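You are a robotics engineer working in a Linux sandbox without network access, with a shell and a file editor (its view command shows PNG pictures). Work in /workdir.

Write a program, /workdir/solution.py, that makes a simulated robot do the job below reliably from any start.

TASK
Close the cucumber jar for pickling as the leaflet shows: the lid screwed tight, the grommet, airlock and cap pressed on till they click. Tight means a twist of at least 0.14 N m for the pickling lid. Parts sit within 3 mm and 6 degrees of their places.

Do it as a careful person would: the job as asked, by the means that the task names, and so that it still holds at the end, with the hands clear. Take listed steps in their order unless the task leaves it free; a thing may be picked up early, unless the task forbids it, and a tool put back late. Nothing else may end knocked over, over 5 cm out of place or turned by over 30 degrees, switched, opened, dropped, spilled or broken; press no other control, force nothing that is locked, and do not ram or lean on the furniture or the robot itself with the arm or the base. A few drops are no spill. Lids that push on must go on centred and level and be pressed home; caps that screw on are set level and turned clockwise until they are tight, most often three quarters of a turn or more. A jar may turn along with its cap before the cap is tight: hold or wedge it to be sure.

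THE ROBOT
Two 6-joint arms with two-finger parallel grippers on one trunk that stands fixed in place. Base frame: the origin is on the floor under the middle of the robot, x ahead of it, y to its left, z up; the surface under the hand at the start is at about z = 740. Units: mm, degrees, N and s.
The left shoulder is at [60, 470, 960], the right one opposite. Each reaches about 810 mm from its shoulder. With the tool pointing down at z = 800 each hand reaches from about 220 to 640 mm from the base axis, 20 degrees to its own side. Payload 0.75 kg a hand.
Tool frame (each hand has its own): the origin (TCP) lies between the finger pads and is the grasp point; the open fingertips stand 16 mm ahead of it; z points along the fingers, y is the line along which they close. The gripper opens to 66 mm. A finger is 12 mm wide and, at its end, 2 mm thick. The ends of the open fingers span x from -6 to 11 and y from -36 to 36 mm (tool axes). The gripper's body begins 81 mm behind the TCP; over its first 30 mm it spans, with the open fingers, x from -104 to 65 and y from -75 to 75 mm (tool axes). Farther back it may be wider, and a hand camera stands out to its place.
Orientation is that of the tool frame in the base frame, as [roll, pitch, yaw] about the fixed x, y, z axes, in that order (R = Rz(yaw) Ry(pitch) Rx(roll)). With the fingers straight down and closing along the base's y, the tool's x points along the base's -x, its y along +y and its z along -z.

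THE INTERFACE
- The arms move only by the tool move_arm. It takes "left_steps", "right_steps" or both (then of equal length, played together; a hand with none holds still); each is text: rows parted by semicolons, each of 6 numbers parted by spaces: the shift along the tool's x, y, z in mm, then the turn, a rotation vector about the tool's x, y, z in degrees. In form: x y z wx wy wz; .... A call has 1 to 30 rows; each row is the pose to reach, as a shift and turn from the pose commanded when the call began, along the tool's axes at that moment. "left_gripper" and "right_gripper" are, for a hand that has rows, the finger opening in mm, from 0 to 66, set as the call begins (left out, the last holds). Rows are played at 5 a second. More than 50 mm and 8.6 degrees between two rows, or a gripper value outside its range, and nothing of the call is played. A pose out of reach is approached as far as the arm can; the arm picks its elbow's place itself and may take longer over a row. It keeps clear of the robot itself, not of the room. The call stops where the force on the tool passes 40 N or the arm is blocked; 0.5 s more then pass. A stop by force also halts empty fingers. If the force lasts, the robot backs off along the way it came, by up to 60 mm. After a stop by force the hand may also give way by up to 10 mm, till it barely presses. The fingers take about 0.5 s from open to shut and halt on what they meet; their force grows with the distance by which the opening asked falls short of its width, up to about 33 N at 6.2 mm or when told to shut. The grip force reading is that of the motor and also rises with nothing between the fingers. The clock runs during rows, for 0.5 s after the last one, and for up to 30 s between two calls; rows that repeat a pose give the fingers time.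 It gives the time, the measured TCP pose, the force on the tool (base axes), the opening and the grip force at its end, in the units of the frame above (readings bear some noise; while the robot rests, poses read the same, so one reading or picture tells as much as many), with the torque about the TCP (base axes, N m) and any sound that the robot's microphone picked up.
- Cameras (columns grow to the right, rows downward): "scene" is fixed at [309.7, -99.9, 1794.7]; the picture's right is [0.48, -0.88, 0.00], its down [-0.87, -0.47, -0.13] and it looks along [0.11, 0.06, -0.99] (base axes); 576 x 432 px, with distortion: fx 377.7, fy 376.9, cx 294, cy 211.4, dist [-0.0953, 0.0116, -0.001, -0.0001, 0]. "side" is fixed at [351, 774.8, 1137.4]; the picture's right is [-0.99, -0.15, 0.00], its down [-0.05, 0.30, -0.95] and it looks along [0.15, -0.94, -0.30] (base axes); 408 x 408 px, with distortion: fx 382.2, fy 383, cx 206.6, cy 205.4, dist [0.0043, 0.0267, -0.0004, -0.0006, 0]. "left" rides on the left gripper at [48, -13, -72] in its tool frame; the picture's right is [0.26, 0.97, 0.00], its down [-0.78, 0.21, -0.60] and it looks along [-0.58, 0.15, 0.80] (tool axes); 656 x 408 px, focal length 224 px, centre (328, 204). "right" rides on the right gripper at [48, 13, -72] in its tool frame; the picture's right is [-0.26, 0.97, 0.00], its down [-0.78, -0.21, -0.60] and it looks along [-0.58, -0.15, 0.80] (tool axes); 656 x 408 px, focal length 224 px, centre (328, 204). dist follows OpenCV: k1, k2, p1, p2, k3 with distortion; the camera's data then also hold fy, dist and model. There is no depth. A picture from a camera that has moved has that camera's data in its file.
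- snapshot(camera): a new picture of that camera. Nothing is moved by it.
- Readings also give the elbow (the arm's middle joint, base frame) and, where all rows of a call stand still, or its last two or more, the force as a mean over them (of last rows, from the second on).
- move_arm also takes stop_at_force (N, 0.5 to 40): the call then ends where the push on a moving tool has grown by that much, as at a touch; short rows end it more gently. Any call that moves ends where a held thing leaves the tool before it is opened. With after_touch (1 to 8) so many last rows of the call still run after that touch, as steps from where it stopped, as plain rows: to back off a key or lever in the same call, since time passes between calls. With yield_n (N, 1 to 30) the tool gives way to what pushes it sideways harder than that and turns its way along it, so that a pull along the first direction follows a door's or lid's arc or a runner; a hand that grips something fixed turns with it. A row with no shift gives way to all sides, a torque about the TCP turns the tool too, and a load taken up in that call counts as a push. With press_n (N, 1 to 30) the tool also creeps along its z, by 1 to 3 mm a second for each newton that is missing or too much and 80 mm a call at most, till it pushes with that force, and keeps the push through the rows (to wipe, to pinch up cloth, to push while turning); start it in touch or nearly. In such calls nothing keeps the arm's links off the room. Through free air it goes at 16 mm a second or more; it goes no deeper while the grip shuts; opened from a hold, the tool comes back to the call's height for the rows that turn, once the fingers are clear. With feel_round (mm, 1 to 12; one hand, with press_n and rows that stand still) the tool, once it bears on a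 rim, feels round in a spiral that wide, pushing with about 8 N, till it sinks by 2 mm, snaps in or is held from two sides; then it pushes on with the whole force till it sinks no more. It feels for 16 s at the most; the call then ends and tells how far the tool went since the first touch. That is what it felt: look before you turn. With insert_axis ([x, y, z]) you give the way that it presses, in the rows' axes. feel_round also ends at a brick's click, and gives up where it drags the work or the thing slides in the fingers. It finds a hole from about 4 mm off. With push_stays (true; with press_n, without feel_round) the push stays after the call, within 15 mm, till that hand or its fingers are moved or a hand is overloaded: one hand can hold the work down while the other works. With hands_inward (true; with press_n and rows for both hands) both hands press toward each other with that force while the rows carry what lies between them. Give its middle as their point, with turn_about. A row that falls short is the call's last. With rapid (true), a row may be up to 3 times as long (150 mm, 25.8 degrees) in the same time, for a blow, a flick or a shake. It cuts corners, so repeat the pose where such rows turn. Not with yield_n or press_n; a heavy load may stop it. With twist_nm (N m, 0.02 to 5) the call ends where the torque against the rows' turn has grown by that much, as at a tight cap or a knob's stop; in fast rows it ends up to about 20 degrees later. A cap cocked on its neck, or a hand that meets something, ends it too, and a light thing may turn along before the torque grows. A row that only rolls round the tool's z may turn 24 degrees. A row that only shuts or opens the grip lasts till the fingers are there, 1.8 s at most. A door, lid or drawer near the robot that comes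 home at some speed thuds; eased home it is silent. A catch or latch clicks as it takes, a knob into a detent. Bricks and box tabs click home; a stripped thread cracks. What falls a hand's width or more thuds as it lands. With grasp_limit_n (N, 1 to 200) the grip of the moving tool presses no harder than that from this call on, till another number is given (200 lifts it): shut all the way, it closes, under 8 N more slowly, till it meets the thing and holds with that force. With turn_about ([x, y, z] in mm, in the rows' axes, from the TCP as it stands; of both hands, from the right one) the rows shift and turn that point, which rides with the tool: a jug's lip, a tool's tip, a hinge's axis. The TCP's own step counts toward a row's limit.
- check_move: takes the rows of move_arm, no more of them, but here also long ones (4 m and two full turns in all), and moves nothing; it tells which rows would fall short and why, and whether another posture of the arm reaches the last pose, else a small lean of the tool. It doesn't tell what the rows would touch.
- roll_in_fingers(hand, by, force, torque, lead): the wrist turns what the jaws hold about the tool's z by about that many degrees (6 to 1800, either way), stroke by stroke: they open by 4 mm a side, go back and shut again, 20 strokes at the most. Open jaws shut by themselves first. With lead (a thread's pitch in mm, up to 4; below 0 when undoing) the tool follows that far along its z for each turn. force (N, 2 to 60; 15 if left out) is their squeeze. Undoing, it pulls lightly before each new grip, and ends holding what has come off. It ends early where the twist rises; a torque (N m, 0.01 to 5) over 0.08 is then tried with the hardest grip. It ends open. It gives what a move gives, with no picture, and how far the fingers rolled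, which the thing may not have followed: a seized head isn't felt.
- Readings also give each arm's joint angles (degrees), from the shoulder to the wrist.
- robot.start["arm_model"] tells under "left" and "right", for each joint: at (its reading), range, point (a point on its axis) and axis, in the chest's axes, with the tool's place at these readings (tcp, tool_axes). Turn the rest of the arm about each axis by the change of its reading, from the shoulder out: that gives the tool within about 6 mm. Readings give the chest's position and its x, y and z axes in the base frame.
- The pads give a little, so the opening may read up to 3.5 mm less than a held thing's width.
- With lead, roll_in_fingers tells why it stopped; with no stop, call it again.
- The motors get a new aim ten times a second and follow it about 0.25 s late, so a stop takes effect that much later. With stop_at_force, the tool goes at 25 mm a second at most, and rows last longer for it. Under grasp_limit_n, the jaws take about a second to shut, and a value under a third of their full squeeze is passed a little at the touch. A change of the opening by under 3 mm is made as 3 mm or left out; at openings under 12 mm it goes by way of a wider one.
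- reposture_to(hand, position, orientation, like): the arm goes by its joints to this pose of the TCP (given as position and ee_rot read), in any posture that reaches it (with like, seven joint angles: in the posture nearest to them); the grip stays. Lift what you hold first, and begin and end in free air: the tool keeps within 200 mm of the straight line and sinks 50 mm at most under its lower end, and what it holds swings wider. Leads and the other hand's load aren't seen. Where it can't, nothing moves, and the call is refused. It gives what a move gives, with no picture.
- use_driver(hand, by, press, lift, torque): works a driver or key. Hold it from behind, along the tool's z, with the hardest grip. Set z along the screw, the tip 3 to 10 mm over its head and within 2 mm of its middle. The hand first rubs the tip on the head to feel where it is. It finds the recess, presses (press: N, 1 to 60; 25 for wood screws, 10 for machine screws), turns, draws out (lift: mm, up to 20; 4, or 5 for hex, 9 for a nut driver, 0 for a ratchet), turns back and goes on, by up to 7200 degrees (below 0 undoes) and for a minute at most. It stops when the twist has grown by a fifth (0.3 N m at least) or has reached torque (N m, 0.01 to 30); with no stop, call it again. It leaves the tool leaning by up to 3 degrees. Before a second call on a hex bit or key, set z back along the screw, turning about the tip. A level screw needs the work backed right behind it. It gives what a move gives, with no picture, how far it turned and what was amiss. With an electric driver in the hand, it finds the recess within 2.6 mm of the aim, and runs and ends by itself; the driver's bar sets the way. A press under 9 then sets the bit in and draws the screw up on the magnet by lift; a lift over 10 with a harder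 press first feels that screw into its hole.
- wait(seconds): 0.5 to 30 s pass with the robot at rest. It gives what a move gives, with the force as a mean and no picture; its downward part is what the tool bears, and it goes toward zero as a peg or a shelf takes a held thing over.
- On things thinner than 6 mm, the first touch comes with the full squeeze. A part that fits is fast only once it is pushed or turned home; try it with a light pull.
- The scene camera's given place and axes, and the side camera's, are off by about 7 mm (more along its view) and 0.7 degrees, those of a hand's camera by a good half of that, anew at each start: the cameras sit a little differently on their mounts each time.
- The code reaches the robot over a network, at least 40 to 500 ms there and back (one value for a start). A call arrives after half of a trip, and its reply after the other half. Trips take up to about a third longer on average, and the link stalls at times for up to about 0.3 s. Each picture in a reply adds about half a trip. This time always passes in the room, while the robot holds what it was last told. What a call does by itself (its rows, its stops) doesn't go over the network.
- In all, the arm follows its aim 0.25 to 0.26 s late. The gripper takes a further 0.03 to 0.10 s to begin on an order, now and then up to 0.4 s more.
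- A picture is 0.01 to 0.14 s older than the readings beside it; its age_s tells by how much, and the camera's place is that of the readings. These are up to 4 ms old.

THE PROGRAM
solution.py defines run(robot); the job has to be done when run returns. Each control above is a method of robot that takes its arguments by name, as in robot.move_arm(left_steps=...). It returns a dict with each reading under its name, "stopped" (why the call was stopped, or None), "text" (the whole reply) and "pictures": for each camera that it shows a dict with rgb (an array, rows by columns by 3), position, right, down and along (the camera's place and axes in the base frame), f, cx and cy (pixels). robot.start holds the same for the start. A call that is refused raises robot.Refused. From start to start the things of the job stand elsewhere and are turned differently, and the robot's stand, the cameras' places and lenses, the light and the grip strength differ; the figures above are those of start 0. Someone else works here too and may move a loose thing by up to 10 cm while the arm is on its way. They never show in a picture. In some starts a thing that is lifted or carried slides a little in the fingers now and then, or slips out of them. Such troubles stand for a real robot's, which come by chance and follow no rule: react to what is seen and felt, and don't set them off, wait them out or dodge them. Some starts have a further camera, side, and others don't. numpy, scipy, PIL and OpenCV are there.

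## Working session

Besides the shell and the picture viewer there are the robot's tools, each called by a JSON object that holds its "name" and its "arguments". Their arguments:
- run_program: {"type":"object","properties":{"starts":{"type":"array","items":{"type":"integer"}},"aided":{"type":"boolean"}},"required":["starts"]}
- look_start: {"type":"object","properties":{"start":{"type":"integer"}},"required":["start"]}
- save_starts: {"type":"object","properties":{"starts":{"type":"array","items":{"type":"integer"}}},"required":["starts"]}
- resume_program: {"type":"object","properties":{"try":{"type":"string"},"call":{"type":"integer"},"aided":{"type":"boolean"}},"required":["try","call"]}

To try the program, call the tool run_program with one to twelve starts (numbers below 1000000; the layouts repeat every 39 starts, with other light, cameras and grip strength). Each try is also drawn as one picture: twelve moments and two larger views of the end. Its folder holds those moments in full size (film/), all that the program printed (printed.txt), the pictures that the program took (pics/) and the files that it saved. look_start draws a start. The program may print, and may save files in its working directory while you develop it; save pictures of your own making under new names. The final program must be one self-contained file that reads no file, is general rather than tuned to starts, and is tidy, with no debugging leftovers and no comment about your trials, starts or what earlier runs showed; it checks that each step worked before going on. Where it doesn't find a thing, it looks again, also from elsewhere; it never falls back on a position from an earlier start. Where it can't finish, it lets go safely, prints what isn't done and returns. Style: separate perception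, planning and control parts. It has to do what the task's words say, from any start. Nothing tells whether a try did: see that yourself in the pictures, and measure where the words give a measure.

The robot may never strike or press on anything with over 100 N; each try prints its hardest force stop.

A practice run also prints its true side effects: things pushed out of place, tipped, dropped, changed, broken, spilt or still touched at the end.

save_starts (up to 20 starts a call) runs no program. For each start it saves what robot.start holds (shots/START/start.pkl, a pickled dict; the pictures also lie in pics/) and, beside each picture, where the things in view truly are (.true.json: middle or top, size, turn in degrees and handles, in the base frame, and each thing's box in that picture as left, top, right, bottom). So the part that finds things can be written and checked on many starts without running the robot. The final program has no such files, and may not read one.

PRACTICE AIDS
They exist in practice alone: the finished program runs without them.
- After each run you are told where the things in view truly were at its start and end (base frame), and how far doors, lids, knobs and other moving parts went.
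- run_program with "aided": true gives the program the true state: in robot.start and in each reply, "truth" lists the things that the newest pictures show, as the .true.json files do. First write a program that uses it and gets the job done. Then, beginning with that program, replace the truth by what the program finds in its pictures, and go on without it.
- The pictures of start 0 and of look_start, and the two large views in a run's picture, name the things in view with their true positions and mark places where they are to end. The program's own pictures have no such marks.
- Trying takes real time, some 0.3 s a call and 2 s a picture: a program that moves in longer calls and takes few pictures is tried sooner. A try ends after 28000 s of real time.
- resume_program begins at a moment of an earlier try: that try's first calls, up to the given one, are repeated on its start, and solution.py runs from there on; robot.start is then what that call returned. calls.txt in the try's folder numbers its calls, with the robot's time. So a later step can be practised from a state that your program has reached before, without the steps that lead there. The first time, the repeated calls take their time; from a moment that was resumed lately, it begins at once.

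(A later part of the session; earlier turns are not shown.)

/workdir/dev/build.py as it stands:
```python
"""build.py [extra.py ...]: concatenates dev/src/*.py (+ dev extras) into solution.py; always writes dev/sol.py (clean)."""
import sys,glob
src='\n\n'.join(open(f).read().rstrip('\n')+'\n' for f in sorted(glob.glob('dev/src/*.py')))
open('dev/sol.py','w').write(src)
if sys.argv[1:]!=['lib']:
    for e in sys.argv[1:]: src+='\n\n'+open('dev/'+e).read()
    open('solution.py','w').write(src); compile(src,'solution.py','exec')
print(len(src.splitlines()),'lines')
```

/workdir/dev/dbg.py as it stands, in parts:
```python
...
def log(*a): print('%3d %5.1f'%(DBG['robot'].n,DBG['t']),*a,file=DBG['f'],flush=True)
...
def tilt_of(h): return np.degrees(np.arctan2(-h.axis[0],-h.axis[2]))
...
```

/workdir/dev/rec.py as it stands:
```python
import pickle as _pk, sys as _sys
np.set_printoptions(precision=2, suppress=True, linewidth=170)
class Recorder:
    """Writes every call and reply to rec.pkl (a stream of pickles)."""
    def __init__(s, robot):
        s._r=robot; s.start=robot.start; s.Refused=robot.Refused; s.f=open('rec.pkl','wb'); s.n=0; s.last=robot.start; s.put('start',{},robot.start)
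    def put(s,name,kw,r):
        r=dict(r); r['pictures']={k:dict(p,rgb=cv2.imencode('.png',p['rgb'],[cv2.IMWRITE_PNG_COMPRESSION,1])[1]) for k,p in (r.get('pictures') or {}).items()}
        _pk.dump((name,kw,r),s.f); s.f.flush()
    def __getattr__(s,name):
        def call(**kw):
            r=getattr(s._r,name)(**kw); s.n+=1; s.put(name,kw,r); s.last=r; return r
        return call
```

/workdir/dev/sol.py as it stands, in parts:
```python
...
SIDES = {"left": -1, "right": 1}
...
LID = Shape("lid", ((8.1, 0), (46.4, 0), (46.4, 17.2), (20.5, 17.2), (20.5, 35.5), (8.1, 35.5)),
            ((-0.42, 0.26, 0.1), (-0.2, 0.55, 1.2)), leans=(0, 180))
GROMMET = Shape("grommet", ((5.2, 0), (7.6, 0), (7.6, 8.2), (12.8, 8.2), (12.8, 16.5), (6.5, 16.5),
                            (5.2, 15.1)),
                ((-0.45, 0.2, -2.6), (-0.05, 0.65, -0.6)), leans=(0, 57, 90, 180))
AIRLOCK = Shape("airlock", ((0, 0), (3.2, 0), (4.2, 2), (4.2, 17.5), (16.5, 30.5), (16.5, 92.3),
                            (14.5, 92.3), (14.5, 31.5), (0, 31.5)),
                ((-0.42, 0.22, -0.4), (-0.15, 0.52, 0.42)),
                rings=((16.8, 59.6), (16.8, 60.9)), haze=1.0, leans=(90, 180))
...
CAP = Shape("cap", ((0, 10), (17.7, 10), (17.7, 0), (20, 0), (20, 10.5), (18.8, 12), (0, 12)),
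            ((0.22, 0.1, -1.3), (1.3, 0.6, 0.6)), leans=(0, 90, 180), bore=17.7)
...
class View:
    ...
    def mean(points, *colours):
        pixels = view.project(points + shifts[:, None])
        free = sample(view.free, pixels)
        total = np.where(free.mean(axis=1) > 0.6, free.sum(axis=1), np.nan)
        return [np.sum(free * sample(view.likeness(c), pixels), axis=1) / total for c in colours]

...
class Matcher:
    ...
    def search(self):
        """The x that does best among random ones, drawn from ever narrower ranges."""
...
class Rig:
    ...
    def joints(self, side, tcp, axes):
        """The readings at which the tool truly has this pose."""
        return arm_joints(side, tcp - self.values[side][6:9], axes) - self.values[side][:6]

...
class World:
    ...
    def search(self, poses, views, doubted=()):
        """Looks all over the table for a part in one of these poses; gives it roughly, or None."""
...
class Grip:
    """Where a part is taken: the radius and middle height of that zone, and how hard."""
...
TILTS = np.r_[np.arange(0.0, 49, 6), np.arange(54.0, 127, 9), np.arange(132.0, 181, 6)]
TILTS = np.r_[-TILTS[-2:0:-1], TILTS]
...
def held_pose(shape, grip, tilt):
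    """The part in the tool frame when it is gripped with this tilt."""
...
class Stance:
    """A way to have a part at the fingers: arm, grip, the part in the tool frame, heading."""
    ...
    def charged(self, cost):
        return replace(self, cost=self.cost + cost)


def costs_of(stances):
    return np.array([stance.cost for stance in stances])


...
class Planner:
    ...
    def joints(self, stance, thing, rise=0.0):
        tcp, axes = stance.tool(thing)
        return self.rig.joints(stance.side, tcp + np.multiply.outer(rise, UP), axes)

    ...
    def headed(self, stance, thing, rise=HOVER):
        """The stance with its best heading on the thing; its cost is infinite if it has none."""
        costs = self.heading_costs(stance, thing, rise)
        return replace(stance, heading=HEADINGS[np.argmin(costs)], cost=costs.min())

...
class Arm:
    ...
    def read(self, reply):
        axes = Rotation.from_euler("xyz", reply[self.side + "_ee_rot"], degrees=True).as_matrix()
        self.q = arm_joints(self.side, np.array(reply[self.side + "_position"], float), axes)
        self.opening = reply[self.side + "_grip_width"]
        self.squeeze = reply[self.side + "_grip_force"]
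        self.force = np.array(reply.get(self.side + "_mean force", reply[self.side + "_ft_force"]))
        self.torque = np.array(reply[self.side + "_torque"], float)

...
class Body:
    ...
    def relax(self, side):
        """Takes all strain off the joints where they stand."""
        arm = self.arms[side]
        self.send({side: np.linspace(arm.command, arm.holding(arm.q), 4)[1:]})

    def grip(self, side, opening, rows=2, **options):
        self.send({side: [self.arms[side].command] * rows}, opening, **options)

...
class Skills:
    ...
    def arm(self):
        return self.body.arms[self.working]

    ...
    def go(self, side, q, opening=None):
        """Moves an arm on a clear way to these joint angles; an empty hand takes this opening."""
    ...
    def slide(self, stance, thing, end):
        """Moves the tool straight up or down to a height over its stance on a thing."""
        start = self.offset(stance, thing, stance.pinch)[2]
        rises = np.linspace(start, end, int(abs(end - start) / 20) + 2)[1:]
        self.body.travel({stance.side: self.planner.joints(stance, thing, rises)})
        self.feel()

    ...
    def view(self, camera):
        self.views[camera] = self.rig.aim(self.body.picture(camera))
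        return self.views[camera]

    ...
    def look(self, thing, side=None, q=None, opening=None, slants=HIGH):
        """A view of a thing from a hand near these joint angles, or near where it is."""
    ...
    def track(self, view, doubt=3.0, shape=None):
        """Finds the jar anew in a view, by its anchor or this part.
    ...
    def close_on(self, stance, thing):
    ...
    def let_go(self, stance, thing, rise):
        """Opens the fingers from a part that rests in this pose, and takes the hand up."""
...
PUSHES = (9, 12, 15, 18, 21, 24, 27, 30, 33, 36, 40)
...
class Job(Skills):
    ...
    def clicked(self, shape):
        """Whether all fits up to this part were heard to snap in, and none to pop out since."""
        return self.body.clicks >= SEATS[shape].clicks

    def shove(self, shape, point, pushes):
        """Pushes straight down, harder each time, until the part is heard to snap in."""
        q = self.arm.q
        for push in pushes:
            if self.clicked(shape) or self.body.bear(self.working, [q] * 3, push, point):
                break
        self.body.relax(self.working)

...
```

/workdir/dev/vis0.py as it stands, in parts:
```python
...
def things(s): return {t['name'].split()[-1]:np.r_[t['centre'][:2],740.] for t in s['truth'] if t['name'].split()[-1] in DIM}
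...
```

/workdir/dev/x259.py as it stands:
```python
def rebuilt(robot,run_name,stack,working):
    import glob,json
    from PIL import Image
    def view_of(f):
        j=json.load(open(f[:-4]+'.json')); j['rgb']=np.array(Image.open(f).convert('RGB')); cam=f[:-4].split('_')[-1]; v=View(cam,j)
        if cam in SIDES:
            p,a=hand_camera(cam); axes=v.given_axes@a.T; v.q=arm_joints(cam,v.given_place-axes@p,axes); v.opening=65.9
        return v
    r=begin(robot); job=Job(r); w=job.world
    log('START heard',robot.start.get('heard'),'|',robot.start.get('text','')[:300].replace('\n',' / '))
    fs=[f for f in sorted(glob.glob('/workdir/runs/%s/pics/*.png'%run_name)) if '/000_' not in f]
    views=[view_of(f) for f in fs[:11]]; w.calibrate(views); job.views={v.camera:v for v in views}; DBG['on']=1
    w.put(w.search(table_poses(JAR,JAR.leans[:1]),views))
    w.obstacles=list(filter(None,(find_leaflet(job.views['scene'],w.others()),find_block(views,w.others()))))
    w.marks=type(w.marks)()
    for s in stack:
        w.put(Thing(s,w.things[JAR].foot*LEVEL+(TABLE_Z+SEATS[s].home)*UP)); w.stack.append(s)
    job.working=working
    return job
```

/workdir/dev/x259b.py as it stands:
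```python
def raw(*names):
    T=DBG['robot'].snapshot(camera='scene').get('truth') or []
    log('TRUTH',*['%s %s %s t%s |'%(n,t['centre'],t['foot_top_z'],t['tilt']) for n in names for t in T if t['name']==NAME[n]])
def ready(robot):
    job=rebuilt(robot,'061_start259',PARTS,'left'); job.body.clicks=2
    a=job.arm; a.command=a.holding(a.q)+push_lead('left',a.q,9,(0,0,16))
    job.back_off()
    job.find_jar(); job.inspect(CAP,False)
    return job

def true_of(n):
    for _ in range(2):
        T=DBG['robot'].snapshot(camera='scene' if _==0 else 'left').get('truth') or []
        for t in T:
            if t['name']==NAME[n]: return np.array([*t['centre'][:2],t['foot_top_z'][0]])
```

```bash
cd /workdir && cat dev/src/30_planning*
```

```text
# =============================================================================================
# Planning: grasps, clearances and routes
# =============================================================================================

@dataclass(frozen=True)
class Grip:
    """Where a part is taken: the radius and middle height of that zone, and how hard."""
    radius: float
    height: float
    floor: float = 0.0         # the fingertips stay above this height of the part
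    force: float = 0.0
    margin: float = 0.0        # gap between each open finger and the part

    @property
    def opening(self):
        return 2 * (self.radius + self.margin)


# The usual grip of each part comes first; further ones are for tight places.
GRIPS = {PRESS: [Grip(6.7, 28, 17, 25, 6)],
         WEIGHT: [Grip(14.7, 26, 16, 30, 4)],
         LID: [Grip(20.5, 28, 20, 60, 7)],
         GROMMET: [Grip(12.9, 12.5, 6, 3, 6)],
         AIRLOCK: [Grip(16.5, 70, 50, 30, 8), Grip(16.5, 70, 50, 30, 3.5),
                   Grip(16.5, 82, 62, 30, 3.5), Grip(16.5, 52, 36, 30, 3.5)],
         FLOAT: [Grip(11.5, 35, 30, 10, 4)],
         CAP: [Grip(20.0, 8, 3, 10, 6)]}
# Where the fingertips bear on the parts that are pressed home.
TOUCHES = {GROMMET: Grip(7.5, GROMMET.height), AIRLOCK: Grip(14.5, AIRLOCK.height),
           CAP: Grip(3.0, CAP.height)}
FINGERTIP_X, FINGERTIP_Z = 2.5, 18.0
WIDE_OPEN, SHUT = 66.0, 3.0
HOVER = 55.0
CLEARANCE = 6.0
RELAY_COST = 4.0
TILTS = np.r_[np.arange(0.0, 49, 6), np.arange(54.0, 127, 9), np.arange(132.0, 181, 6)]
TILTS = np.r_[-TILTS[-2:0:-1], TILTS]
DOWNWARD_TILTS = TILTS[np.abs(TILTS) < 50]
# Looks, by their angle from the vertical.
STEEP, HIGH, ASLANT, OBLIQUE = (0, 3), (0, 35), (25, 35), (40, 55)
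HEADING_STEP = 5.0
HEADINGS = np.arange(0.0, 360, HEADING_STEP)

# Balls (x, y, z, radius) that cover a finger, y outward from its pad, and the rest of the hand.
FINGER_BALLS = np.array([[0, 1.5, 16, 2], [6, 1.5, 16, 2], [-3, 3.5, 4, 4], [8, 3.5, 4, 4],
                         [-6, 6.5, -9, 6.5], [8, 6.5, -9, 6.5], [-8, 12, -25, 11],
                         [10, 12, -25, 11], [0, 18, -45, 22], [0, 22, -68, 24]])
HAND_BALLS = np.array([[0, -53, -99, 29], [0, -18, -100, 27], [0, 18, -100, 27],
                       [0, 53, -99, 29], [0, 0, -130, 36], [0, 0, -158, 46], [0, 0, -197, 38],
                       [54, 0, -82, 28], [40, 0, -115, 25], [-48, 0, -128, 30],
                       [-76, 0, -130, 34], [-88, -12, -121, 25], [-88, 12, -121, 25]])
# Balls round the forearm's two links: how far behind the wrist, how far to the side, radius.
FORELINK_BALLS = np.array([[25, 0, 33], [52, 0, 32], [85, 0, 32], [60, 20, 29], [80, 20, 29],
                           [98, 20, 29]])
HINDLINK_BALLS = np.array([[120, 0, 33], [150, -12, 29], [150, 12, 29], [180, -18, 29],
                           [180, 18, 29], [215, -26, 29], [215, 26, 29]])
STAND_FRONT, STAND_TOP, ARM_BASE_RADIUS, ARM_BASE_TOP = 178.0, 838.0, 75.0, 1010.0
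FIELD_MARGIN = 80


@cache
def nearness_field(shape):
    """FIELD_MARGIN less the distance from the part, over radius and height in half mm."""
    size = 2 * int(shape.height + 2 * FIELD_MARGIN), 2 * int(shape.radius + FIELD_MARGIN)
    outside = np.ones(size, np.uint8)
    corners = 2 * (np.array(shape.profile) + [0, FIELD_MARGIN])
    cv2.fillPoly(outside, [np.round(corners).astype(np.int32)], 0)
    return np.maximum(FIELD_MARGIN - cv2.distanceTransform(outside, cv2.DIST_L2, 5) / 2, 0)


def distance_to(thing, points):
    offset = points - thing.foot
    height = offset @ thing.axis
    radius = np.sqrt(np.maximum(np.sum(offset**2, axis=-1) - height**2, 0))
    cells = 2 * np.stack([radius, height + FIELD_MARGIN], axis=-1)
    return FIELD_MARGIN - sample(nearness_field(thing.shape), cells)


def distance_to_fixtures(points):
    """The distance from the robot's own stand, from the table's far corners and from its back."""
    x, y, z = np.moveaxis(points, -1, 0)
    return np.minimum.reduce([
        np.hypot(np.maximum(x - STAND_FRONT, 0), np.maximum(z - STAND_TOP, 0)),
        np.maximum(np.hypot(x - 60, np.abs(y) - 470) - ARM_BASE_RADIUS, z - ARM_BASE_TOP),
        np.maximum.reduce([740 - x, 380 - np.abs(y), z - 960]), 860 - x])


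def tilted_axis(tilt):
    """A part's axis in the tool frame when the fingers lean by tilt against it."""
    return -about(1, tilt)[:, 2]


def held_pose(shape, grip, tilt):
    """The part in the tool frame when it is gripped with this tilt."""
    axis = tilted_axis(tilt)
    room = grip.height - grip.floor - 5 * abs(axis[0])
    depth = np.clip(room / -axis[2], 2.5, 10) if abs(tilt) < 50 else min(grip.radius, 9)
    height = grip.height
    if abs(tilt) > 130:
        depth, height = 4.0, min(height, shape.height - 7.5)
    return Thing(shape, np.array([FINGERTIP_X, 0, FINGERTIP_Z - depth]) - height * axis, axis)


def pressed_pose(shape, tilt):
    """The part in the tool frame when the fingertips touch its top with this tilt."""
    axis = tilted_axis(tilt)
    tips = FINGER_EDGES[1:3] * [1, 0, 1]
    shares = np.exp(-tips @ axis)
    return Thing(shape, shares @ tips / shares.sum() - shape.height * axis, axis)


@dataclass(frozen=True)
class Stance:
    """A way to have a part at the fingers: arm, grip, the part in the tool frame, heading."""
    side: str
    grip: Grip
    held: Thing
    heading: float = 0.0
    cost: float = np.inf

    @property
    def pinch(self):
        """The point of the tool that lies on the part's axis, between the fingers."""
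        return self.held.at(self.grip.height)

    def tool(self, thing):
        axes = thing.frame @ about(2, self.heading) @ frame_along(self.held.axis).T
        return thing.foot - axes @ self.held.foot, axes

    def charged(self, cost):
        return replace(self, cost=self.cost + cost)


def costs_of(stances):
    return np.array([stance.cost for stance in stances])


def awkwardness(q):
    """A cost of postures that grows near the limits, the stretched arm and the straight wrist."""
    spare = np.minimum.reduce([np.min(q - JOINT_MIN, axis=-1), np.min(JOINT_MAX - q, axis=-1),
                               q[..., 2] - 17, q[..., 4] - 7])
    cost = ((q[..., 3] / 70)**2 + (q[..., 5] / 110)**2 + (np.maximum(50 - q[..., 2], 0) / 20)**2
            + (np.maximum(35 - q[..., 4], 0) / 18)**2 + 3 * np.maximum(7 - spare, 0))
    return np.where(spare > 0.5, cost, np.inf)


def tightness(gap):
    """A cost of narrow gaps; the balls that stand for the arm are a little larger than it."""
    cost = 4 / np.maximum(gap - 4, 1) + 5 * np.maximum(CLEARANCE - gap, 0)
    return np.where(gap > -2, cost, np.inf)


class Planner:
    """Finds stances, ways to bring a part to the jar, routes and places to look from."""

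    def __init__(self, world):
        self.world, self.rig = world, world.rig
        self.shunned = []          # arms and their joint angles at which a step has failed

    def clearance(self, side, q, opening, load=None, close=(), things=None):
        """The least gap between arm, hand or load and the room at each set of joint angles.

        The fingers may come nearer to the table and to the shapes in close than to the rest.
        """
        elbow, wrist, tcp, axes = self.rig.chain(side, q)
        fingers = both_fingers(FINGER_BALLS[:, :3], opening).reshape(-1, 3)
        carried = load.hull(10).reshape(-1, 3) if load else np.zeros((0, 3))
        local = np.vstack([fingers, HAND_BALLS[:, :3], carried])
        back = unit(elbow - wrist)
        points = [tcp[:, None] + local @ np.swapaxes(axes, 1, 2)]
        for balls, pointer in ((FORELINK_BALLS, SIDES[side] * axes[..., 2]), (HINDLINK_BALLS, UP)):
            ways = np.stack([back, unit(np.cross(pointer, back))], axis=1)
            points.append(wrist[:, None] + balls[:, :2] @ ways)
        points = np.concatenate(points, axis=1)
        radii = np.r_[FINGER_BALLS[:, 3], FINGER_BALLS[:, 3], HAND_BALLS[:, 3],
                      np.zeros(len(carried)), FORELINK_BALLS[:, 2], HINDLINK_BALLS[:, 2]]
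        grace = 5.5 * (np.arange(len(radii)) < len(fingers))
        gaps = [points[..., 2] - TABLE_Z + grace, distance_to_fixtures(points)]
        gaps += [obstacle.distance(points) for obstacle in self.world.obstacles]
        for thing in self.world.others() if things is None else things:
            gaps.append(distance_to(thing, points) + grace * (thing.shape in close))
        return np.min(np.minimum.reduce(gaps) - radii, axis=1)

    def joints(self, stance, thing, rise=0.0):
        tcp, axes = stance.tool(thing)
        return self.rig.joints(stance.side, tcp + np.multiply.outer(rise, UP), axes)

    def heading_costs(self, stance, thing, rise):
        """For each heading, the cost of coming straight down on the thing from rise above it."""
        stance = replace(stance, heading=HEADINGS)
        levels = [self.joints(stance, thing, share * rise) for share in (0, 0.25, 0.6, 1)]
        costs = np.max([awkwardness(q) for q in levels], axis=0)
        costs[np.any(np.abs(levels[0] - levels[-1]) > 40, axis=1)] = np.inf
        usable = np.isfinite(costs)
        if usable.any():
            things = self.world.others(thing.shape) + [thing]
            close = [thing.shape] + (self.world.stack if thing.foot[2] > TABLE_Z + 100 else [])
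            gaps = self.clearance(stance.side, np.vstack([q[usable] for q in levels]),
                                  stance.grip.opening, None, close, things)
            costs[usable] += tightness(gaps.reshape(len(levels), -1).min(axis=0))
            for side, q in self.shunned:
                apart = np.abs(levels[0][usable] - q).max(axis=1)
                costs[usable] += 2.5 * (side == stance.side) * np.exp(-(apart / 20)**2)
        return costs

    def headed(self, stance, thing, rise=HOVER):
        """The stance with its best heading on the thing; its cost is infinite if it has none."""
        costs = self.heading_costs(stance, thing, rise)
        return replace(stance, heading=HEADINGS[np.argmin(costs)], cost=costs.min())

    def stances(self, thing, rise=HOVER, unusual=False):
        """The best stance on the thing for each arm, tilt and grip; unusual ones if asked."""
        lean, grips = angle_between(thing.axis, UP), GRIPS[thing.shape]
        stances = []
        for side, grip, tilt in product(self.world.hands, grips if unusual else grips[:1], TILTS):
            stance = Stance(side, grip, held_pose(thing.shape, grip, tilt))
            slant = abs(abs(tilt) - lean)
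            if slant <= (95 if unusual or thing.shape is AIRLOCK else 50):
                stance = self.headed(stance, thing, rise)
            stances.append(stance.charged((slant / 30)**2 + (grip is not grips[0])))
        return stances

    def pressing(self, thing, side):
        """The stance to press on a part's top with the fingertips, of this arm if it suits."""
        stances = [self.headed(Stance(arm, TOUCHES[thing.shape], pressed_pose(thing.shape, tilt)),
                               thing, 40).charged((tilt / 12)**2 + 3 * (arm != side))
                   for arm, tilt in product(self.world.hands, DOWNWARD_TILTS)]
        if not np.isfinite(costs_of(stances).min()):
            raise Trouble(f"neither arm can press on the {thing.shape.name}")
        return stances[np.argmin(costs_of(stances))]

    def stroke(self, lid, side):
        """The stance to begin a clockwise stroke on the lid with, and the angle that it allows.

        A stretched arm sags and drags the jar, so the elbow stays well bent if that can be done.
        """
        options = self.strokes(lid, side, 44) or self.strokes(lid, side, 0)
        if not options:
            raise Trouble("neither arm can turn the lid")
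        return min(options, key=lambda option: option[0].cost)

    def strokes(self, lid, side, least_bend):
        """All stances and angles of strokes during which the elbow keeps this bend."""
        grip, options = GRIPS[LID][0], []
        for arm, tilt in product(self.world.hands, DOWNWARD_TILTS):
            stance = Stance(arm, grip, held_pose(LID, grip, tilt), HEADINGS)
            costs, q = self.heading_costs(stance, lid, 25), self.joints(stance, lid)
            usable = (costs < 9) & (q[:, 2] > least_bend)
            smooth = np.abs(q - np.roll(q, 1, axis=0)).max(axis=1) < 2.5 * HEADING_STEP
            smooth &= np.roll(usable, 1)
            for start in np.flatnonzero(usable):
                steps = np.argmin(np.r_[smooth[start - np.arange(int(160 / HEADING_STEP))], False])
                span = steps * HEADING_STEP
                if span >= 30:
                    mean = costs[start - np.arange(steps + 1)].mean()
                    cost = 300 / span + (tilt / 20)**2 + 0.5 * mean + (arm != side)
                    options.append((replace(stance, heading=HEADINGS[start], cost=cost), span))
        return options

    def free_spots(self, shape, count):
        """Places on the table, spread out and clear of everything, to set a part down at."""
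        grid = level_grid(np.arange(330.0, 580, 20), np.arange(-300.0, 301, 20), TABLE_Z)
        grid = grid.reshape(-1, 3)
        gaps = [obstacle.distance(grid) - 10 for obstacle in self.world.obstacles]
        gaps += [level_length(grid - thing.middle)
                 - (70 if thing.shape in (JAR, AIRLOCK) else thing.shape.radius + 10)
                 for thing in self.world.others(shape)]
        room = np.min(gaps, axis=0) - max(shape.radius, shape.height / 2)
        merit = np.minimum(room, 40) - 0.15 * level_length(grid - [330, 0, 0])
        merit[room < 8] = -np.inf
        spots = []
        while len(spots) < count and np.isfinite(merit.max()):
            spots.append(grid[np.argmax(merit)])
            merit[level_length(grid - spots[-1]) < 55] = -np.inf
        return spots

    def rests(self, shape, lying=False):
        """Poses in which a part can be left on the table to be taken again in another way."""
        leans = {shape.leans[0]} | {90} & set(shape.leans if lying else ())
        spots = self.free_spots(shape, 4 if 90 in leans else 8)
        return [rest for spot in spots for rest in table_poses(shape, sorted(leans), spot, 6)]

    def cheapest_way(self, thing, goal, rise, unusual):
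        """The cost of bringing a part to its goal, the first stance, and where that leg ends."""
        picks = self.stances(thing, HOVER, unusual)
        finish = costs_of(self.stances(goal, rise, unusual))
        direct = costs_of(picks) + finish
        if direct.min() < RELAY_COST + 2 * finish.min():
            return direct.min(), picks[np.argmin(direct)], goal
        rests = self.rests(thing.shape, lying=thing.axis[2] < 0.5)
        table = np.array([finish] + [costs_of(self.stances(at, HOVER, unusual)) for at in rests])
        onward = np.r_[0.0, np.full(len(rests), np.inf)]
        for _ in range(2):
            best = np.min(table + onward[:, None], axis=0)
            onward[1:] = RELAY_COST + np.min(table[1:] + best, axis=1)
        total = costs_of(picks) + table + onward[:, None]
        rest, pick = np.unravel_index(np.argmin(total), total.shape)
        return total.min(), picks[pick], ([goal] + rests)[rest]

    def first_leg(self, thing, goal, rise):
        """The stance to take a part with and where to bring it: the goal, or a rest on the way."""
        cost, stance, end = self.cheapest_way(thing, goal, rise, unusual=False)
        if cost > 25:
            cost, stance, end = self.cheapest_way(thing, goal, rise, unusual=True)
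        if not np.isfinite(cost):
            raise Trouble(f"no grasp brings the {thing.shape.name} to the jar")
        return stance, end

    def route(self, side, start, end, opening, load=None):
        """Joint angles to pass through on a clear way from start to end, or None."""
        def raised(q):
            vias = [q + [0, -lift, fold, 0, (lift - fold) * np.cos(np.radians(q[3])), 0]
                    for lift in (9, 20, 34) for fold in (0, lift, 2 * lift)]
            for via in vias:
                via[4] = np.clip(via[4], 15, 118)
            return [q] + [via for via in vias if np.isfinite(awkwardness(via))]

        if not np.isfinite(end).all():
            raise Trouble("a pose is out of reach")
        ends = self.clearance(side, np.array([start, end]), opening, load)
        paths = [np.array([start, a, b, end]) for a, b in product(raised(start), raised(end))]
        paths.sort(key=lambda path: np.abs(np.diff(path, axis=0)).max(axis=1).sum())
        best, best_spare = None, -12.0
        for path in paths:
            q = np.vstack([np.linspace(a, b, int(np.abs(b - a).max() / 2) + 2)
                           for a, b in zip(path, path[1:])])
            tcp = self.rig.tool(side, q)[0]
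            wanted = [gap - 2 + 0.15 * np.linalg.norm(tcp - tcp[i], axis=1)
                      for gap, i in zip(ends, (0, -1))]
            gaps = self.clearance(side, q, opening, load)
            spare = np.min(gaps - np.minimum(np.minimum(*wanted), 24))
            if spare >= 0:
                return list(path[1:])
            if spare > best_spare and gaps.min() > min(ends.min() - 1, 3):
                best, best_spare = list(path[1:]), spare
        return best

    def over(self, side, point, load):
        """The cost and the joint angles of having a hand at a point in free air, looking down."""
        heading, tilt = np.array(list(product(HEADINGS, np.arange(-12.0, 61, 12)))).T
        q = self.rig.joints(side, point, hand_axes(heading, tilt))
        costs = awkwardness(q) + (tilt / 30)**2
        usable = np.isfinite(costs)
        if usable.any():
            costs[usable] += tightness(self.clearance(side, q[usable], WIDE_OPEN, load) - 8)
        return costs.min(), q[np.argmin(costs)]

    def outlook(self, view, q, target, opening, load=None, slants=HIGH):
        """Joint angles near q from which a hand's camera sees the target within these slants.

        The view is any of that camera; it tells the lens and what the fingers and load hide.
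        """
        side, view = view.camera, copy(view)
        view.q, view.opening = q, opening
        tcp, axes = self.rig.tool(side, q)
        free = self.rig.aim(view).free_of([load.carried(tcp, axes)] if load else [])
        free = cv2.erode(free, np.ones((9, 9)), borderValue=0)
        shape = target.shape
        marks = target.points(shape.radius, shape.height * np.array([[0.75], [1]]),
                              np.arange(0, 6.2, 0.4)).reshape(-1, 3)
        across = np.arange(-150.0, 151, 20 if slants == STEEP else 25)
        places = tcp + np.array(list(product(across, across, (0.0, 30.0, 70.0))))
        options, costs = [], []
        for swing, nod in product((0, -25, 25), (0, 13, 26, -13)):
            turned = about(2, swing) @ axes @ about(1, nod)
            seen = sample(free, view.project(tcp + (marks - places[:, None]) @ turned @ axes.T))
            rays = places + turned @ self.rig.mount(side)[0] - target.at(shape.height)
            slant = angle_between(rays, UP)
            options.append(self.rig.joints(side, places, turned))
            costs.append(np.linalg.norm(places - tcp, axis=1) / 250 + abs(swing) / 120
                         + abs(nod) / 80 + 3 * np.maximum(0.85 - seen.mean(axis=1), 0)
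                         + np.abs(slant - np.clip(slant, *slants)) / 30)
        options, costs = np.vstack(options), np.concatenate(costs)
        costs += 0.05 * awkwardness(options) + (np.abs(options - q).max(axis=1) > 50)
        best = [i for i in np.argsort(costs)[:600] if np.isfinite(costs[i])]
        gaps = self.clearance(side, np.vstack([q, options[best]]), opening, load)
        clear = options[best][gaps[1:] > min(gaps[0] - 1, 18)]
        return clear[0] if len(clear) else q
```

```bash
cd /workdir && cat > dev/t_pop.py <<'EOF'
import glob,pickle,sys,re,os
import numpy as np
from scipy.spatial.transform import Rotation as R
rows=[]
for d in sorted(glob.glob('/workdir/runs/0[2-5]*_start*')):
    if not os.path.exists(d+'/log.txt'): continue
    L=open(d+'/log.txt').read().splitlines()
    stage=None; ev={}; pops=[]
    for i,l in enumerate(L):
        m=re.search(r'CHECKPOINT (\w+)',l)
        if m: stage=m[1]
        if 'heard' in l and ('snap' in l or 'pop' in l):
            m=re.search(r'mv (\w) \d+ p \[(.*?)\].* F \[(.*?)\].* g ([\d.]+) ([\d.]+)',l)
            p=np.array(m[2].split(),float); F=np.array(m[3].split(),float)
            h=re.search(r"'heard': '(.*?)'",l)[1]
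            prev=[x for x in L[:i] if ' mv ' in x][-1]; pp=np.array(re.search(r'p \[(.*?)\]',prev)[1].split(),float)
            ev.setdefault(stage,[]).append((h,F,float(m[4]),p-pp,m[1],p))
    if 'cap' in ev and 'grommet' in ev and 'airlock' in ev:
        c=[e for e in ev['cap'] if e[2]<12]
        if not c: continue
        st=int(d.split('start')[1])
        pop=any('pop' in e[0] for e in c)
        rows.append((pop,st%39,d.split('/')[-1],ev['grommet'][0][1][2],ev['airlock'][0][1][2],c[0][1],c[0][3],c[0][4],c[0][5][2],[e[0] for e in c]))
np.set_printoptions(precision=1,suppress=True)
print(len(rows))
for r in rows:
    if r[0]: print(*r)
for flag in (0,1):
    S=[r for r in rows if r[0]==flag]
    print(flag,len(S),'Fg %.1f Fa %.1f Fc %.1f lat %.1f dz %.2f dxy %.2f z %.1f'%tuple(np.mean([[r[3],r[4],r[5][2],np.hypot(*r[5][:2]),r[6][2],np.hypot(*r[6][:2]),r[8]] for r in S],axis=0)))
print(sorted((r[1],int(r[0])) for r in rows))
print(np.sort([r[5][2] for r in rows if not r[0]]))
EOF
python3 dev/t_pop.py
```

```text
105
True 38 029_start38 23.5 26.8 [-0.9 -0.2 23. ] [ 0.4  0.1 -0.5] r 1028.8 ['snap, pop', 'snap']
True 1 030_start40 24.0 18.6 [ 1.1  1.6 24.7] [ 0.   0.7 -1.1] r 1029.5 ['snap, pop', 'snap']
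True 25 038_start64 15.0 20.7 [-0.3  1.9 14.3] [ 0.2  0.1 -1.3] l 1023.0 ['snap, pop', 'snap']
True 22 039_start61 22.6 16.3 [-3.  -1.9 19.6] [-0.5 -0.4 -0.9] r 1031.6 ['snap, pop', 'snap']
True 25 039_start64 15.8 20.5 [ 1.2 -0.7 17.2] [-0.4  0.5 -1.3] l 1022.5 ['snap, pop', 'snap']
True 32 039_start71 26.1 23.5 [-1.7 -2.2 21. ] [ 0.4 -0.3 -0.9] r 1027.8 ['snap, pop', 'snap']
True 35 040_start74 13.8 24.7 [ 3.1  2.7 20.6] [ 0.   0.1 -1.1] r 1033.1 ['snap, pop']
True 7 048_start85 20.7 26.1 [-0.4  0.9 23.9] [ 0.4  0.5 -0.5] r 1028.7 ['snap, pop', 'snap']
True 15 050_start93 16.1 15.6 [ 1.2  1.5 16.1] [ 0.7 -0.1 -1.1] r 1028.3 ['snap', 'pop', 'snap']
True 20 050_start98 13.3 21.3 [ 1.8  2.8 19.5] [ 0.3 -0.3 -0.9] r 1030.0 ['snap', 'pop', 'snap']
True 32 052_start110 23.4 20.7 [ 4.7  3.6 21.2] [ 0.2 -0.1 -1.1] r 1027.8 ['snap, pop', 'snap']
0 94 Fg 19.4 Fa 21.3 Fc 19.5 lat 1.9 dz -0.78 dxy 0.42 z 1029.7
1 11 Fg 19.5 Fa 21.3 Fc 20.1 lat 2.6 dz -0.97 dxy 0.47 z 1028.3
[(0, 0), (0, 0), (0, 0), (1, 0), (1, 1), (2, 0), (2, 0), (2, 0), (3, 0), (4, 0), (4, 0), (5, 0), (6, 0), (6, 0), (7, 0), (7, 0), (7, 1), (8, 0), (8, 0), (8, 0), (8, 0), (9, 0), (9, 0), (9, 0), (10, 0), (10, 0), (10, 0), (11, 0), (11, 0), (12, 0), (12, 0), (12, 0), (13, 0), (13, 0), (13, 0), (14, 0), (14, 0), (14, 0), (15, 0), (15, 1), (16, 0), (16, 0), (16, 0), (17, 0), (17, 0), (17, 0), (18, 0), (18, 0), (18, 0), (18, 0), (19, 0), (19, 0), (19, 0), (20, 0), (20, 0), (20, 0), (20, 1), (21, 0), (21, 0), (21, 0), (22, 0), (22, 0), (22, 0), (22, 1), (23, 0), (23, 0), (24, 0), (24, 0), (24, 0), (25, 0), (25, 1), (25, 1), (26, 0), (26, 0), (26, 0), (27, 0), (27, 0), (28, 0), (28, 0), (29, 0), (29, 0), (30, 0), (30, 0), (31, 0), (31, 0), (32, 0), (32, 1), (32, 1), (33, 0), (33, 0), (33, 0), (34, 0), (34, 0), (34, 0),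 (35, 0), (35, 0), (35, 1), (36, 0), (36, 0), (36, 0), (37, 0), (37, 0), (37, 0), (38, 0), (38, 1)]
[10.9 11.1 11.8 12.  12.3 12.4 12.5 12.5 12.6 12.7 13.  13.4 13.5 13.5
 13.7 13.7 13.8 13.8 14.1 14.2 14.3 14.4 14.8 15.2 15.2 15.4 15.4 15.5
 15.8 16.2 16.3 16.5 16.6 16.6 16.7 16.8 17.  17.1 17.3 17.4 17.7 18.3
 18.3 18.3 18.5 18.6 19.3 19.6 20.  20.1 20.2 20.3 20.5 20.6 21.4 21.7
 21.8 21.8 21.8 22.3 22.4 22.4 22.5 22.7 22.7 22.9 23.  23.2 23.4 23.5
 23.5 23.6 23.7 23.9 24.1 24.1 24.3 24.6 24.7 24.8 25.  25.  25.3 25.7
 26.1 26.3 26.4 27.3 27.4 27.8 28.3 29.7 29.9 31.5]
```

```bash
cd /workdir && cat > dev/x259c.py <<'EOF'
def run(robot):
    job=ready(robot); w=job.world
    try:
        # (a) push on the airlock's body
        thing=w.things[AIRLOCK]; grip=Grip(16.5,55,40,40,10)
        st=[job.planner.headed(Stance(side,grip,held_pose(AIRLOCK,grip,t)),thing,50).charged(3*(side!='left')) for side in SIDES for t in TILTS if abs(t)<100]
        s=st[np.argmin(costs_of(st))]; log('STANCE',s.side,tilt_of(s.held),s.heading,s.cost)
        job.go(s.side,job.planner.joints(s,thing,50),grip.opening); job.slide(s,thing,7); job.close_on(s,thing)
        job.shove(CAP,s.pinch,PUSHES[:8]); job.let_go(s,thing,50); log('CLICKS',job.body.clicks)
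        raw('grommet','airlock','float','cap')
        if job.clicked(CAP): return
        thing=w.things[GROMMET]; grip=Grip(12.9,14.5,9,40,13)
        st=[job.planner.headed(Stance(side,grip,held_pose(GROMMET,grip,t)),thing,40) for side in SIDES for t in TILTS if abs(t)<100]
        for s in st:
            if np.isfinite(s.cost): log('  ',s.side,'%.0f'%tilt_of(s.held),s.heading,'%.1f'%s.cost)
        s=st[np.argmin(costs_of(st))]; log('STANCE',s.side,tilt_of(s.held),s.heading,s.cost)
        over=job.planner.joints(s,thing,40)
        if s.side!=job.working: job.track(job.look(w.things[LID],s.side,over)); thing=w.things[GROMMET]
        job.go(s.side,job.planner.joints(s,thing,40),grip.opening); job.slide(s,thing,7); job.view(s.side); job.close_on(s,thing); job.view(s.side)
        job.shove(CAP,s.pinch,PUSHES[:9]); job.view(s.side); job.let_go(s,thing,40); log('CLICKS',job.body.clicks)
        raw('grommet','airlock','float','cap')
    except Exception: log('CRASH',_tb.format_exc())
EOF
python3 dev/build.py rec.py dbg.py x259.py x259b.py x259c.py
```

```text
2587 lines
```

{"name": "resume_program", "arguments": {"try": "061_start259", "call": 404, "aided": true}}

```text
start 259: the program ran to its end; ended at 688 s after 25 calls; force stops 0; side effects: pk lid is still touched; pk airlock is still touched; picture: runs/067_start259/film.png
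truly, at the start (base frame, mm): cucumber jar middle [512.0, 60.0, 822.0], turned 7.0 degrees; pickle press middle [383.0, 204.0, 759.0], turned -58.0 degrees; pickling weight middle [384.0, 22.0, 757.0], turned -177.0 degrees; airlock float middle [484.0, -139.0, 761.0], turned -131.0 degrees; pickling lid middle [550.0, 290.0, 758.0], turned -102.0 degrees; grommet middle [541.0, -46.0, 748.0], turned -152.0 degrees; airlock middle [598.0, -336.0, 757.0], turned -75.0 degrees; airlock cap middle [451.0, -312.0, 746.0], turned 32.0 degrees; airlock block middle [550.0, -200.0, 754.0], turned -90.0 degrees
truly, at the end (base frame, mm): cucumber jar middle [513.0, 60.0, 822.0], turned 2.0 degrees; pickle press middle [511.0, 59.0, 881.0], turned -61.0 degrees; pickling weight middle [510.0, 59.0, 883.0], turned -175.0 degrees; airlock float middle [515.0, 63.0, 974.0], turned -32.0 degrees; pickling lid middle [513.0, 60.0, 909.0], turned 148.0 degrees; grommet middle [513.0, 60.0, 930.0], turned -108.0 degrees; airlock middle [514.0, 60.0, 965.0], turned -127.0 degrees; airlock cap middle [516.0, 61.0, 1009.0], turned -89.0 degrees; airlock block middle [550.0, -200.0, 754.0], turned -90.0 degrees; pickling leaflet middle [841.0, 40.0, 873.0], turned -98.0 degrees
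```

```bash
cd /workdir && grep -v "fit p" runs/067_start259/log.txt | grep -v "  off " | cut -c1-230 | tail -n +6
```

```text
  3 658.9   mv l 3 p [ 488.1   78.5 1080.7] F [-5.1  4.7 -3.2] tz 0.0 g 65.7 0.0  
  4 658.9 INSPECT
  5 660.8   mv l 2 p [ 487.6   77.9 1080.7] F [-4.1  3.6 -2.3] tz 0.01 g 49.5 0.1  
  6 660.8 STANCE left 36.0 315.0 0.5335443861215173
  7 663.5   mv l 4 p [ 520.3   60.8 1012.7] F [-1.7  0.8  0.1] tz 0.07 g 52.5 0.1  
  8 664.9   mv l 3 p [521.6  58.3 969.4] F [ 0.6 -0.5  1.1] tz 0.03 g 52.5 0.1  
  9 666.0   mv l 2 p [518.3  60.7 963.3] F [-0.5  0.5  0.7] tz 0.0 g 52.5 0.2  
 10 667.1   mv l 2 p [519.8  61.1 970. ] F [-4.2  4.  -0.5] tz -0.02 g 52.5 0.0  
 11 668.3   mv l 2 p [520.8  60.4 970.8] F [ 1.  -1.3  0.9] tz -0.03 g 52.5 0.1  
 12 669.4   mv l 2 p [518.8  61.7 966.4] F [-1.7  2.7 -0.1] tz -0.04 g 52.5 0.1  
 13 671.1   mv l 4 p [519.1  62.4 965.4] F [-2.   1.7  0.5] tz -0.02 g 32.3 33.0  
 14 672.6   mv l 4 p [519.4  62.7 965.5] F [-1.3  1.6 15.1] tz 0.03 g 32.3 33.4  
 15 674.1   mv l 4 p [519.9  62.5 965.7] F [-5.2  6.2 18. ] tz 0.0 g 32.3 33.0  
 16 675.7   mv l 4 p [520.5  62.4 965.9] F [-2.9  3.9 20.1] tz -0.01 g 32.3 32.5  {'heard': 'snap'}
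 17 677.0   mv l 3 p [520.4  61.9 965.5] F [-3.5  3.3  1.4] tz 0.01 g 32.3 33.4  
 18 678.3   mv l 2 p [521.2  60.8 966.2] F [ 0.3 -0.4  0.4] tz 0.03 g 53.5 0.1  {'heard': 'pop'}
 19 679.7   mv l 3 p [ 520.7   60.5 1008.5] F [-1.2  0.6 -1. ] tz 0.02 g 53.5 0.0  
 19 679.7 CLICKS 2
 20 679.7 TRUTH grommet [514.0, 60.0, 928.0] [919.0, 936.0] t0 | airlock [514.0, 60.0, 962.0] [916.0, 1008.0] t0 | float [512.0, 57.0, 971.0] [950.0, 992.0] t0 | cap [514.0, 60.0, 1006.0] [1000.0, 1013.0] t0 |
 20 679.7    left -99 80.0 30.5
 20 679.7    left -90 75.0 3.5
 20 679.7    left -81 75.0 2.3
 20 679.7    left -72 75.0 2.1
 20 679.7    left -63 80.0 1.9
 20 679.7    left -54 80.0 28.5
 20 679.7    left -48 85.0 19.0
 20 679.7    left -42 90.0 27.0
 20 679.7    left -36 95.0 24.8
 20 679.7    left -30 100.0 21.2
 20 679.7    left -24 115.0 24.4
 20 679.7    left -18 130.0 35.8
 20 679.7    left 24 320.0 0.8
 20 679.7    left 30 315.0 0.6
 20 679.7    left 36 315.0 0.6
 20 679.7    left 42 315.0 0.6
 20 679.7    left 48 315.0 1.0
 20 679.7    left 54 295.0 1.8
 20 679.7    left 63 255.0 2.2
 20 679.7    left 72 255.0 2.5
 20 679.7    left 81 250.0 2.9
 20 679.7    left 90 255.0 3.5
 20 679.7    left 99 260.0 16.6
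 20 679.7    right -99 190.0 31.3
 20 679.7    right -90 185.0 4.0
 20 679.7    right -81 185.0 2.7
 20 679.7    right -72 185.0 2.4
 20 679.7    right -63 190.0 2.2
 20 679.7    right -54 260.0 28.9
 20 679.7    right -48 255.0 19.6
 20 679.7    right -42 245.0 27.9
 20 679.7    right -36 235.0 28.0
 20 679.7    right 36 50.0 17.0
 20 679.7    right 42 50.0 0.7
 20 679.7    right 48 45.0 0.7
 20 679.7    right 54 30.0 1.2
 20 679.7    right 63 10.0 1.9
 20 679.7    right 72 5.0 2.5
 20 679.7    right 81 0.0 3.0
 20 679.7    right 90 5.0 3.9
 20 679.7    right 99 10.0 17.4
 20 679.7 STANCE left 29.999999999999996 315.0 0.6172255721744296
 21 682.5   mv l 7 p [517.   66.  985.9] F [-2.9  1.7 -0.4] tz 0.03 g 53.5 0.2  
 22 683.8   mv l 3 p [520.2  63.9 946.2] F [-0.3  0.   2. ] tz -0.01 g 53.5 0.1  
 24 685.9   mv l 3 p [516.6  65.1 936.3] F [-0.1  0.2  1.1] tz 0.02 g 53.5 0.1  
 25 687.6   mv l 4 p [516.9  65.  936.4] F [ 0.8 -0.6  2.4] tz -0.03 g 29.0 32.8  
 25 687.6 TROUBLE the fingers did not close on the grommet
 25 687.6 CRASH Traceback (most recent call last):
  File "solution.py", line 2584, in run
    job.go(s.side,job.planner.joints(s,thing,40),grip.opening); job.slide(s,thing,7); job.view(s.side); job.close_on(s,thing); job.view(s.side)
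                                                                                                        ~~~~~~~~~~~~^^^^^^^^^
  File "solution.py", line 1956, in close_on
    raise Trouble(f"the fingers did not close on the {thing.shape.name}")
<run_path>.Trouble: the fingers did not close on the grommet
```

```bash
cd /workdir && cat > dev/x259c.py <<'EOF'
def by_airlock(job,grip,pushes,gentle,side0):
    w=job.world; thing=w.things[AIRLOCK]
    st=[job.planner.headed(Stance(side,grip,held_pose(AIRLOCK,grip,t)),thing,50).charged(3*(side!=side0)) for side in SIDES for t in TILTS if abs(t)<100]
    s=st[np.argmin(costs_of(st))]; log('STANCE',s.side,tilt_of(s.held),s.heading,s.cost)
    job.go(s.side,job.planner.joints(s,thing,50),grip.opening); job.slide(s,thing,7); job.close_on(s,thing)
    job.body.relax(s.side)
    job.shove(CAP,s.pinch,pushes)
    if gentle:
        job.body.grip(s.side,0,5,grasp_limit_n=3); job.body.relax(s.side)
        job.body.grip(s.side,job.arm.opening+4,3)
    job.let_go(s,thing,50); log('CLICKS',job.body.clicks)
def run(robot):
    job=ready(robot); w=job.world
    try:
        for k in range(4):
            by_airlock(job,Grip(16.5,55,40,30,10),(3,6,9,12,15,18,21,24,27,30),True,'left')
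            if job.clicked(CAP): break
        raw('press','weight','grommet','airlock','float','cap')
    except Exception: log('CRASH',_tb.format_exc())
EOF
python3 dev/build.py rec.py dbg.py x259.py x259b.py x259c.py
```

```text
2584 lines
```

{"name": "resume_program", "arguments": {"try": "061_start259", "call": 404, "aided": true}}

```text
start 259: the program ran to its end; ended at 695 s after 29 calls; force stops 0; side effects: none; picture: runs/068_start259/film.png
truly, at the start (base frame, mm): cucumber jar middle [512.0, 60.0, 822.0], turned 7.0 degrees; pickle press middle [383.0, 204.0, 759.0], turned -58.0 degrees; pickling weight middle [384.0, 22.0, 757.0], turned -177.0 degrees; airlock float middle [484.0, -139.0, 761.0], turned -131.0 degrees; pickling lid middle [550.0, 290.0, 758.0], turned -102.0 degrees; grommet middle [541.0, -46.0, 748.0], turned -152.0 degrees; airlock middle [598.0, -336.0, 757.0], turned -75.0 degrees; airlock cap middle [451.0, -312.0, 746.0], turned 32.0 degrees; airlock block middle [550.0, -200.0, 754.0], turned -90.0 degrees
truly, at the end (base frame, mm): cucumber jar middle [514.0, 60.0, 822.0], turned 3.0 degrees; pickle press middle [514.0, 61.0, 881.0], turned -60.0 degrees; pickling weight middle [513.0, 61.0, 883.0], turned -174.0 degrees; airlock float middle [513.0, 58.0, 972.0], turned -28.0 degrees; pickling lid middle [514.0, 60.0, 909.0], turned 148.0 degrees; grommet middle [514.0, 60.0, 928.0], turned -108.0 degrees; airlock middle [514.0, 60.0, 962.0], turned -127.0 degrees; airlock cap middle [514.0, 60.0, 1007.0], turned -89.0 degrees; airlock block middle [550.0, -200.0, 754.0], turned -90.0 degrees; pickling leaflet middle [841.0, 40.0, 873.0], turned -98.0 degrees
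```

```bash
cd /workdir && grep -v "fit p" runs/068_start259/log.txt | grep -v "  off " | cut -c1-330 | tail -n +8
```

```text
  5 662.0   mv l 9 p [ 261.5  199.1 1055.6] F [ 1.1 -1.2 -0.4] tz -0.02 g 65.7 0.1  
  7 664.5   mv l 6 p [ 428.4  189.3 1056. ] F [-5.9  3.  -2. ] tz 0.09 g 65.7 0.1  
  9 668.1   mv l 7 p [ 487.9   75.5 1079.3] F [ 1.1 -0.2  0.5] tz -0.02 g 65.7 0.0  
 10 668.1 INSPECT
 11 670.1   mv l 2 p [ 487.1   75.9 1074.1] F [-1.5  1.  -0.9] tz 0.0 g 49.5 0.1  
 12 670.1 STANCE left 36.0 315.0 0.533518993659654
 13 672.8   mv l 4 p [ 519.2   63.1 1010.6] F [ 2.1 -1.2  0.4] tz 0.04 g 52.5 0.1  
 14 674.1   mv l 3 p [519.5  61.6 975.8] F [ 1.  -0.6  1.8] tz 0.02 g 52.5 0.1  
 15 675.5   mv l 3 p [518.5  62.5 966.7] F [ 0.5 -0.5  1.4] tz -0.02 g 52.5 0.0  
 16 677.2   mv l 4 p [518.   62.2 965.4] F [-0.3  0.1  2.6] tz 0.08 g 32.3 33.2  
 17 678.5   mv l 3 p [518.   62.  965.2] F [-0.2  0.5  0.5] tz 0.01 g 32.3 33.1  
 18 680.1   mv l 4 p [518.2  62.1 965.5] F [-4.3  4.   4.3] tz -0.02 g 32.3 33.2  
 19 681.6   mv l 4 p [518.3  62.2 965.5] F [-3.8  4.6  9.9] tz -0.02 g 32.3 32.9  
 20 683.1   mv l 4 p [518.3  62.3 965.5] F [-2.7  3.4 11.7] tz -0.02 g 32.3 32.7  
 21 684.7   mv l 4 p [518.4  62.3 965.6] F [-1.9  2.  15.7] tz 0.01 g 32.3 32.9  
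 22 686.2   mv l 4 p [518.9  62.8 965.6] F [-5.   6.1 18.7] tz 0.01 g 32.3 33.0  {'heard': 'snap'}
 23 687.5   mv l 3 p [518.7  62.3 965.1] F [0.  0.4 1.1] tz 0.02 g 32.3 33.1  
 24 689.3   mv l 5 p [518.6  62.3 965.1] F [-0.3  0.1  0.5] tz -0.04 g 33.3 3.8  
 25 690.6   mv l 3 p [518.6  62.3 965.2] F [-3.   2.6 -0.8] tz -0.03 g 33.3 3.6  
 26 691.9   mv l 3 p [518.3  62.2 965.3] F [-2.4  1.9 -0.6] tz 0.03 g 37.3 0.0  
 27 693.3   mv l 2 p [518.5  62.  965.7] F [-1.4  1.3 -0.7] tz 0.02 g 53.5 0.0  
 28 694.6   mv l 3 p [ 519.7   62.9 1008.7] F [ 0.   0.2 -1.9] tz -0.03 g 53.5 0.1  
 28 694.6 CLICKS 3
 29 694.6 TRUTH press [514.0, 61.0, 881.0] [862.0, 901.0] t0 | weight [513.0, 61.0, 883.0] [866.0, 900.0] t0 | grommet [514.0, 60.0, 928.0] [919.0, 936.0] t0 | airlock [514.0, 60.0, 962.0] [916.0, 1008.0] t0 | float [513.0, 58.0, 972.0] [950.0, 993.0] t0 | cap [514.0, 60.0, 1007.0] [1000.0, 1013.0] t0 |
```

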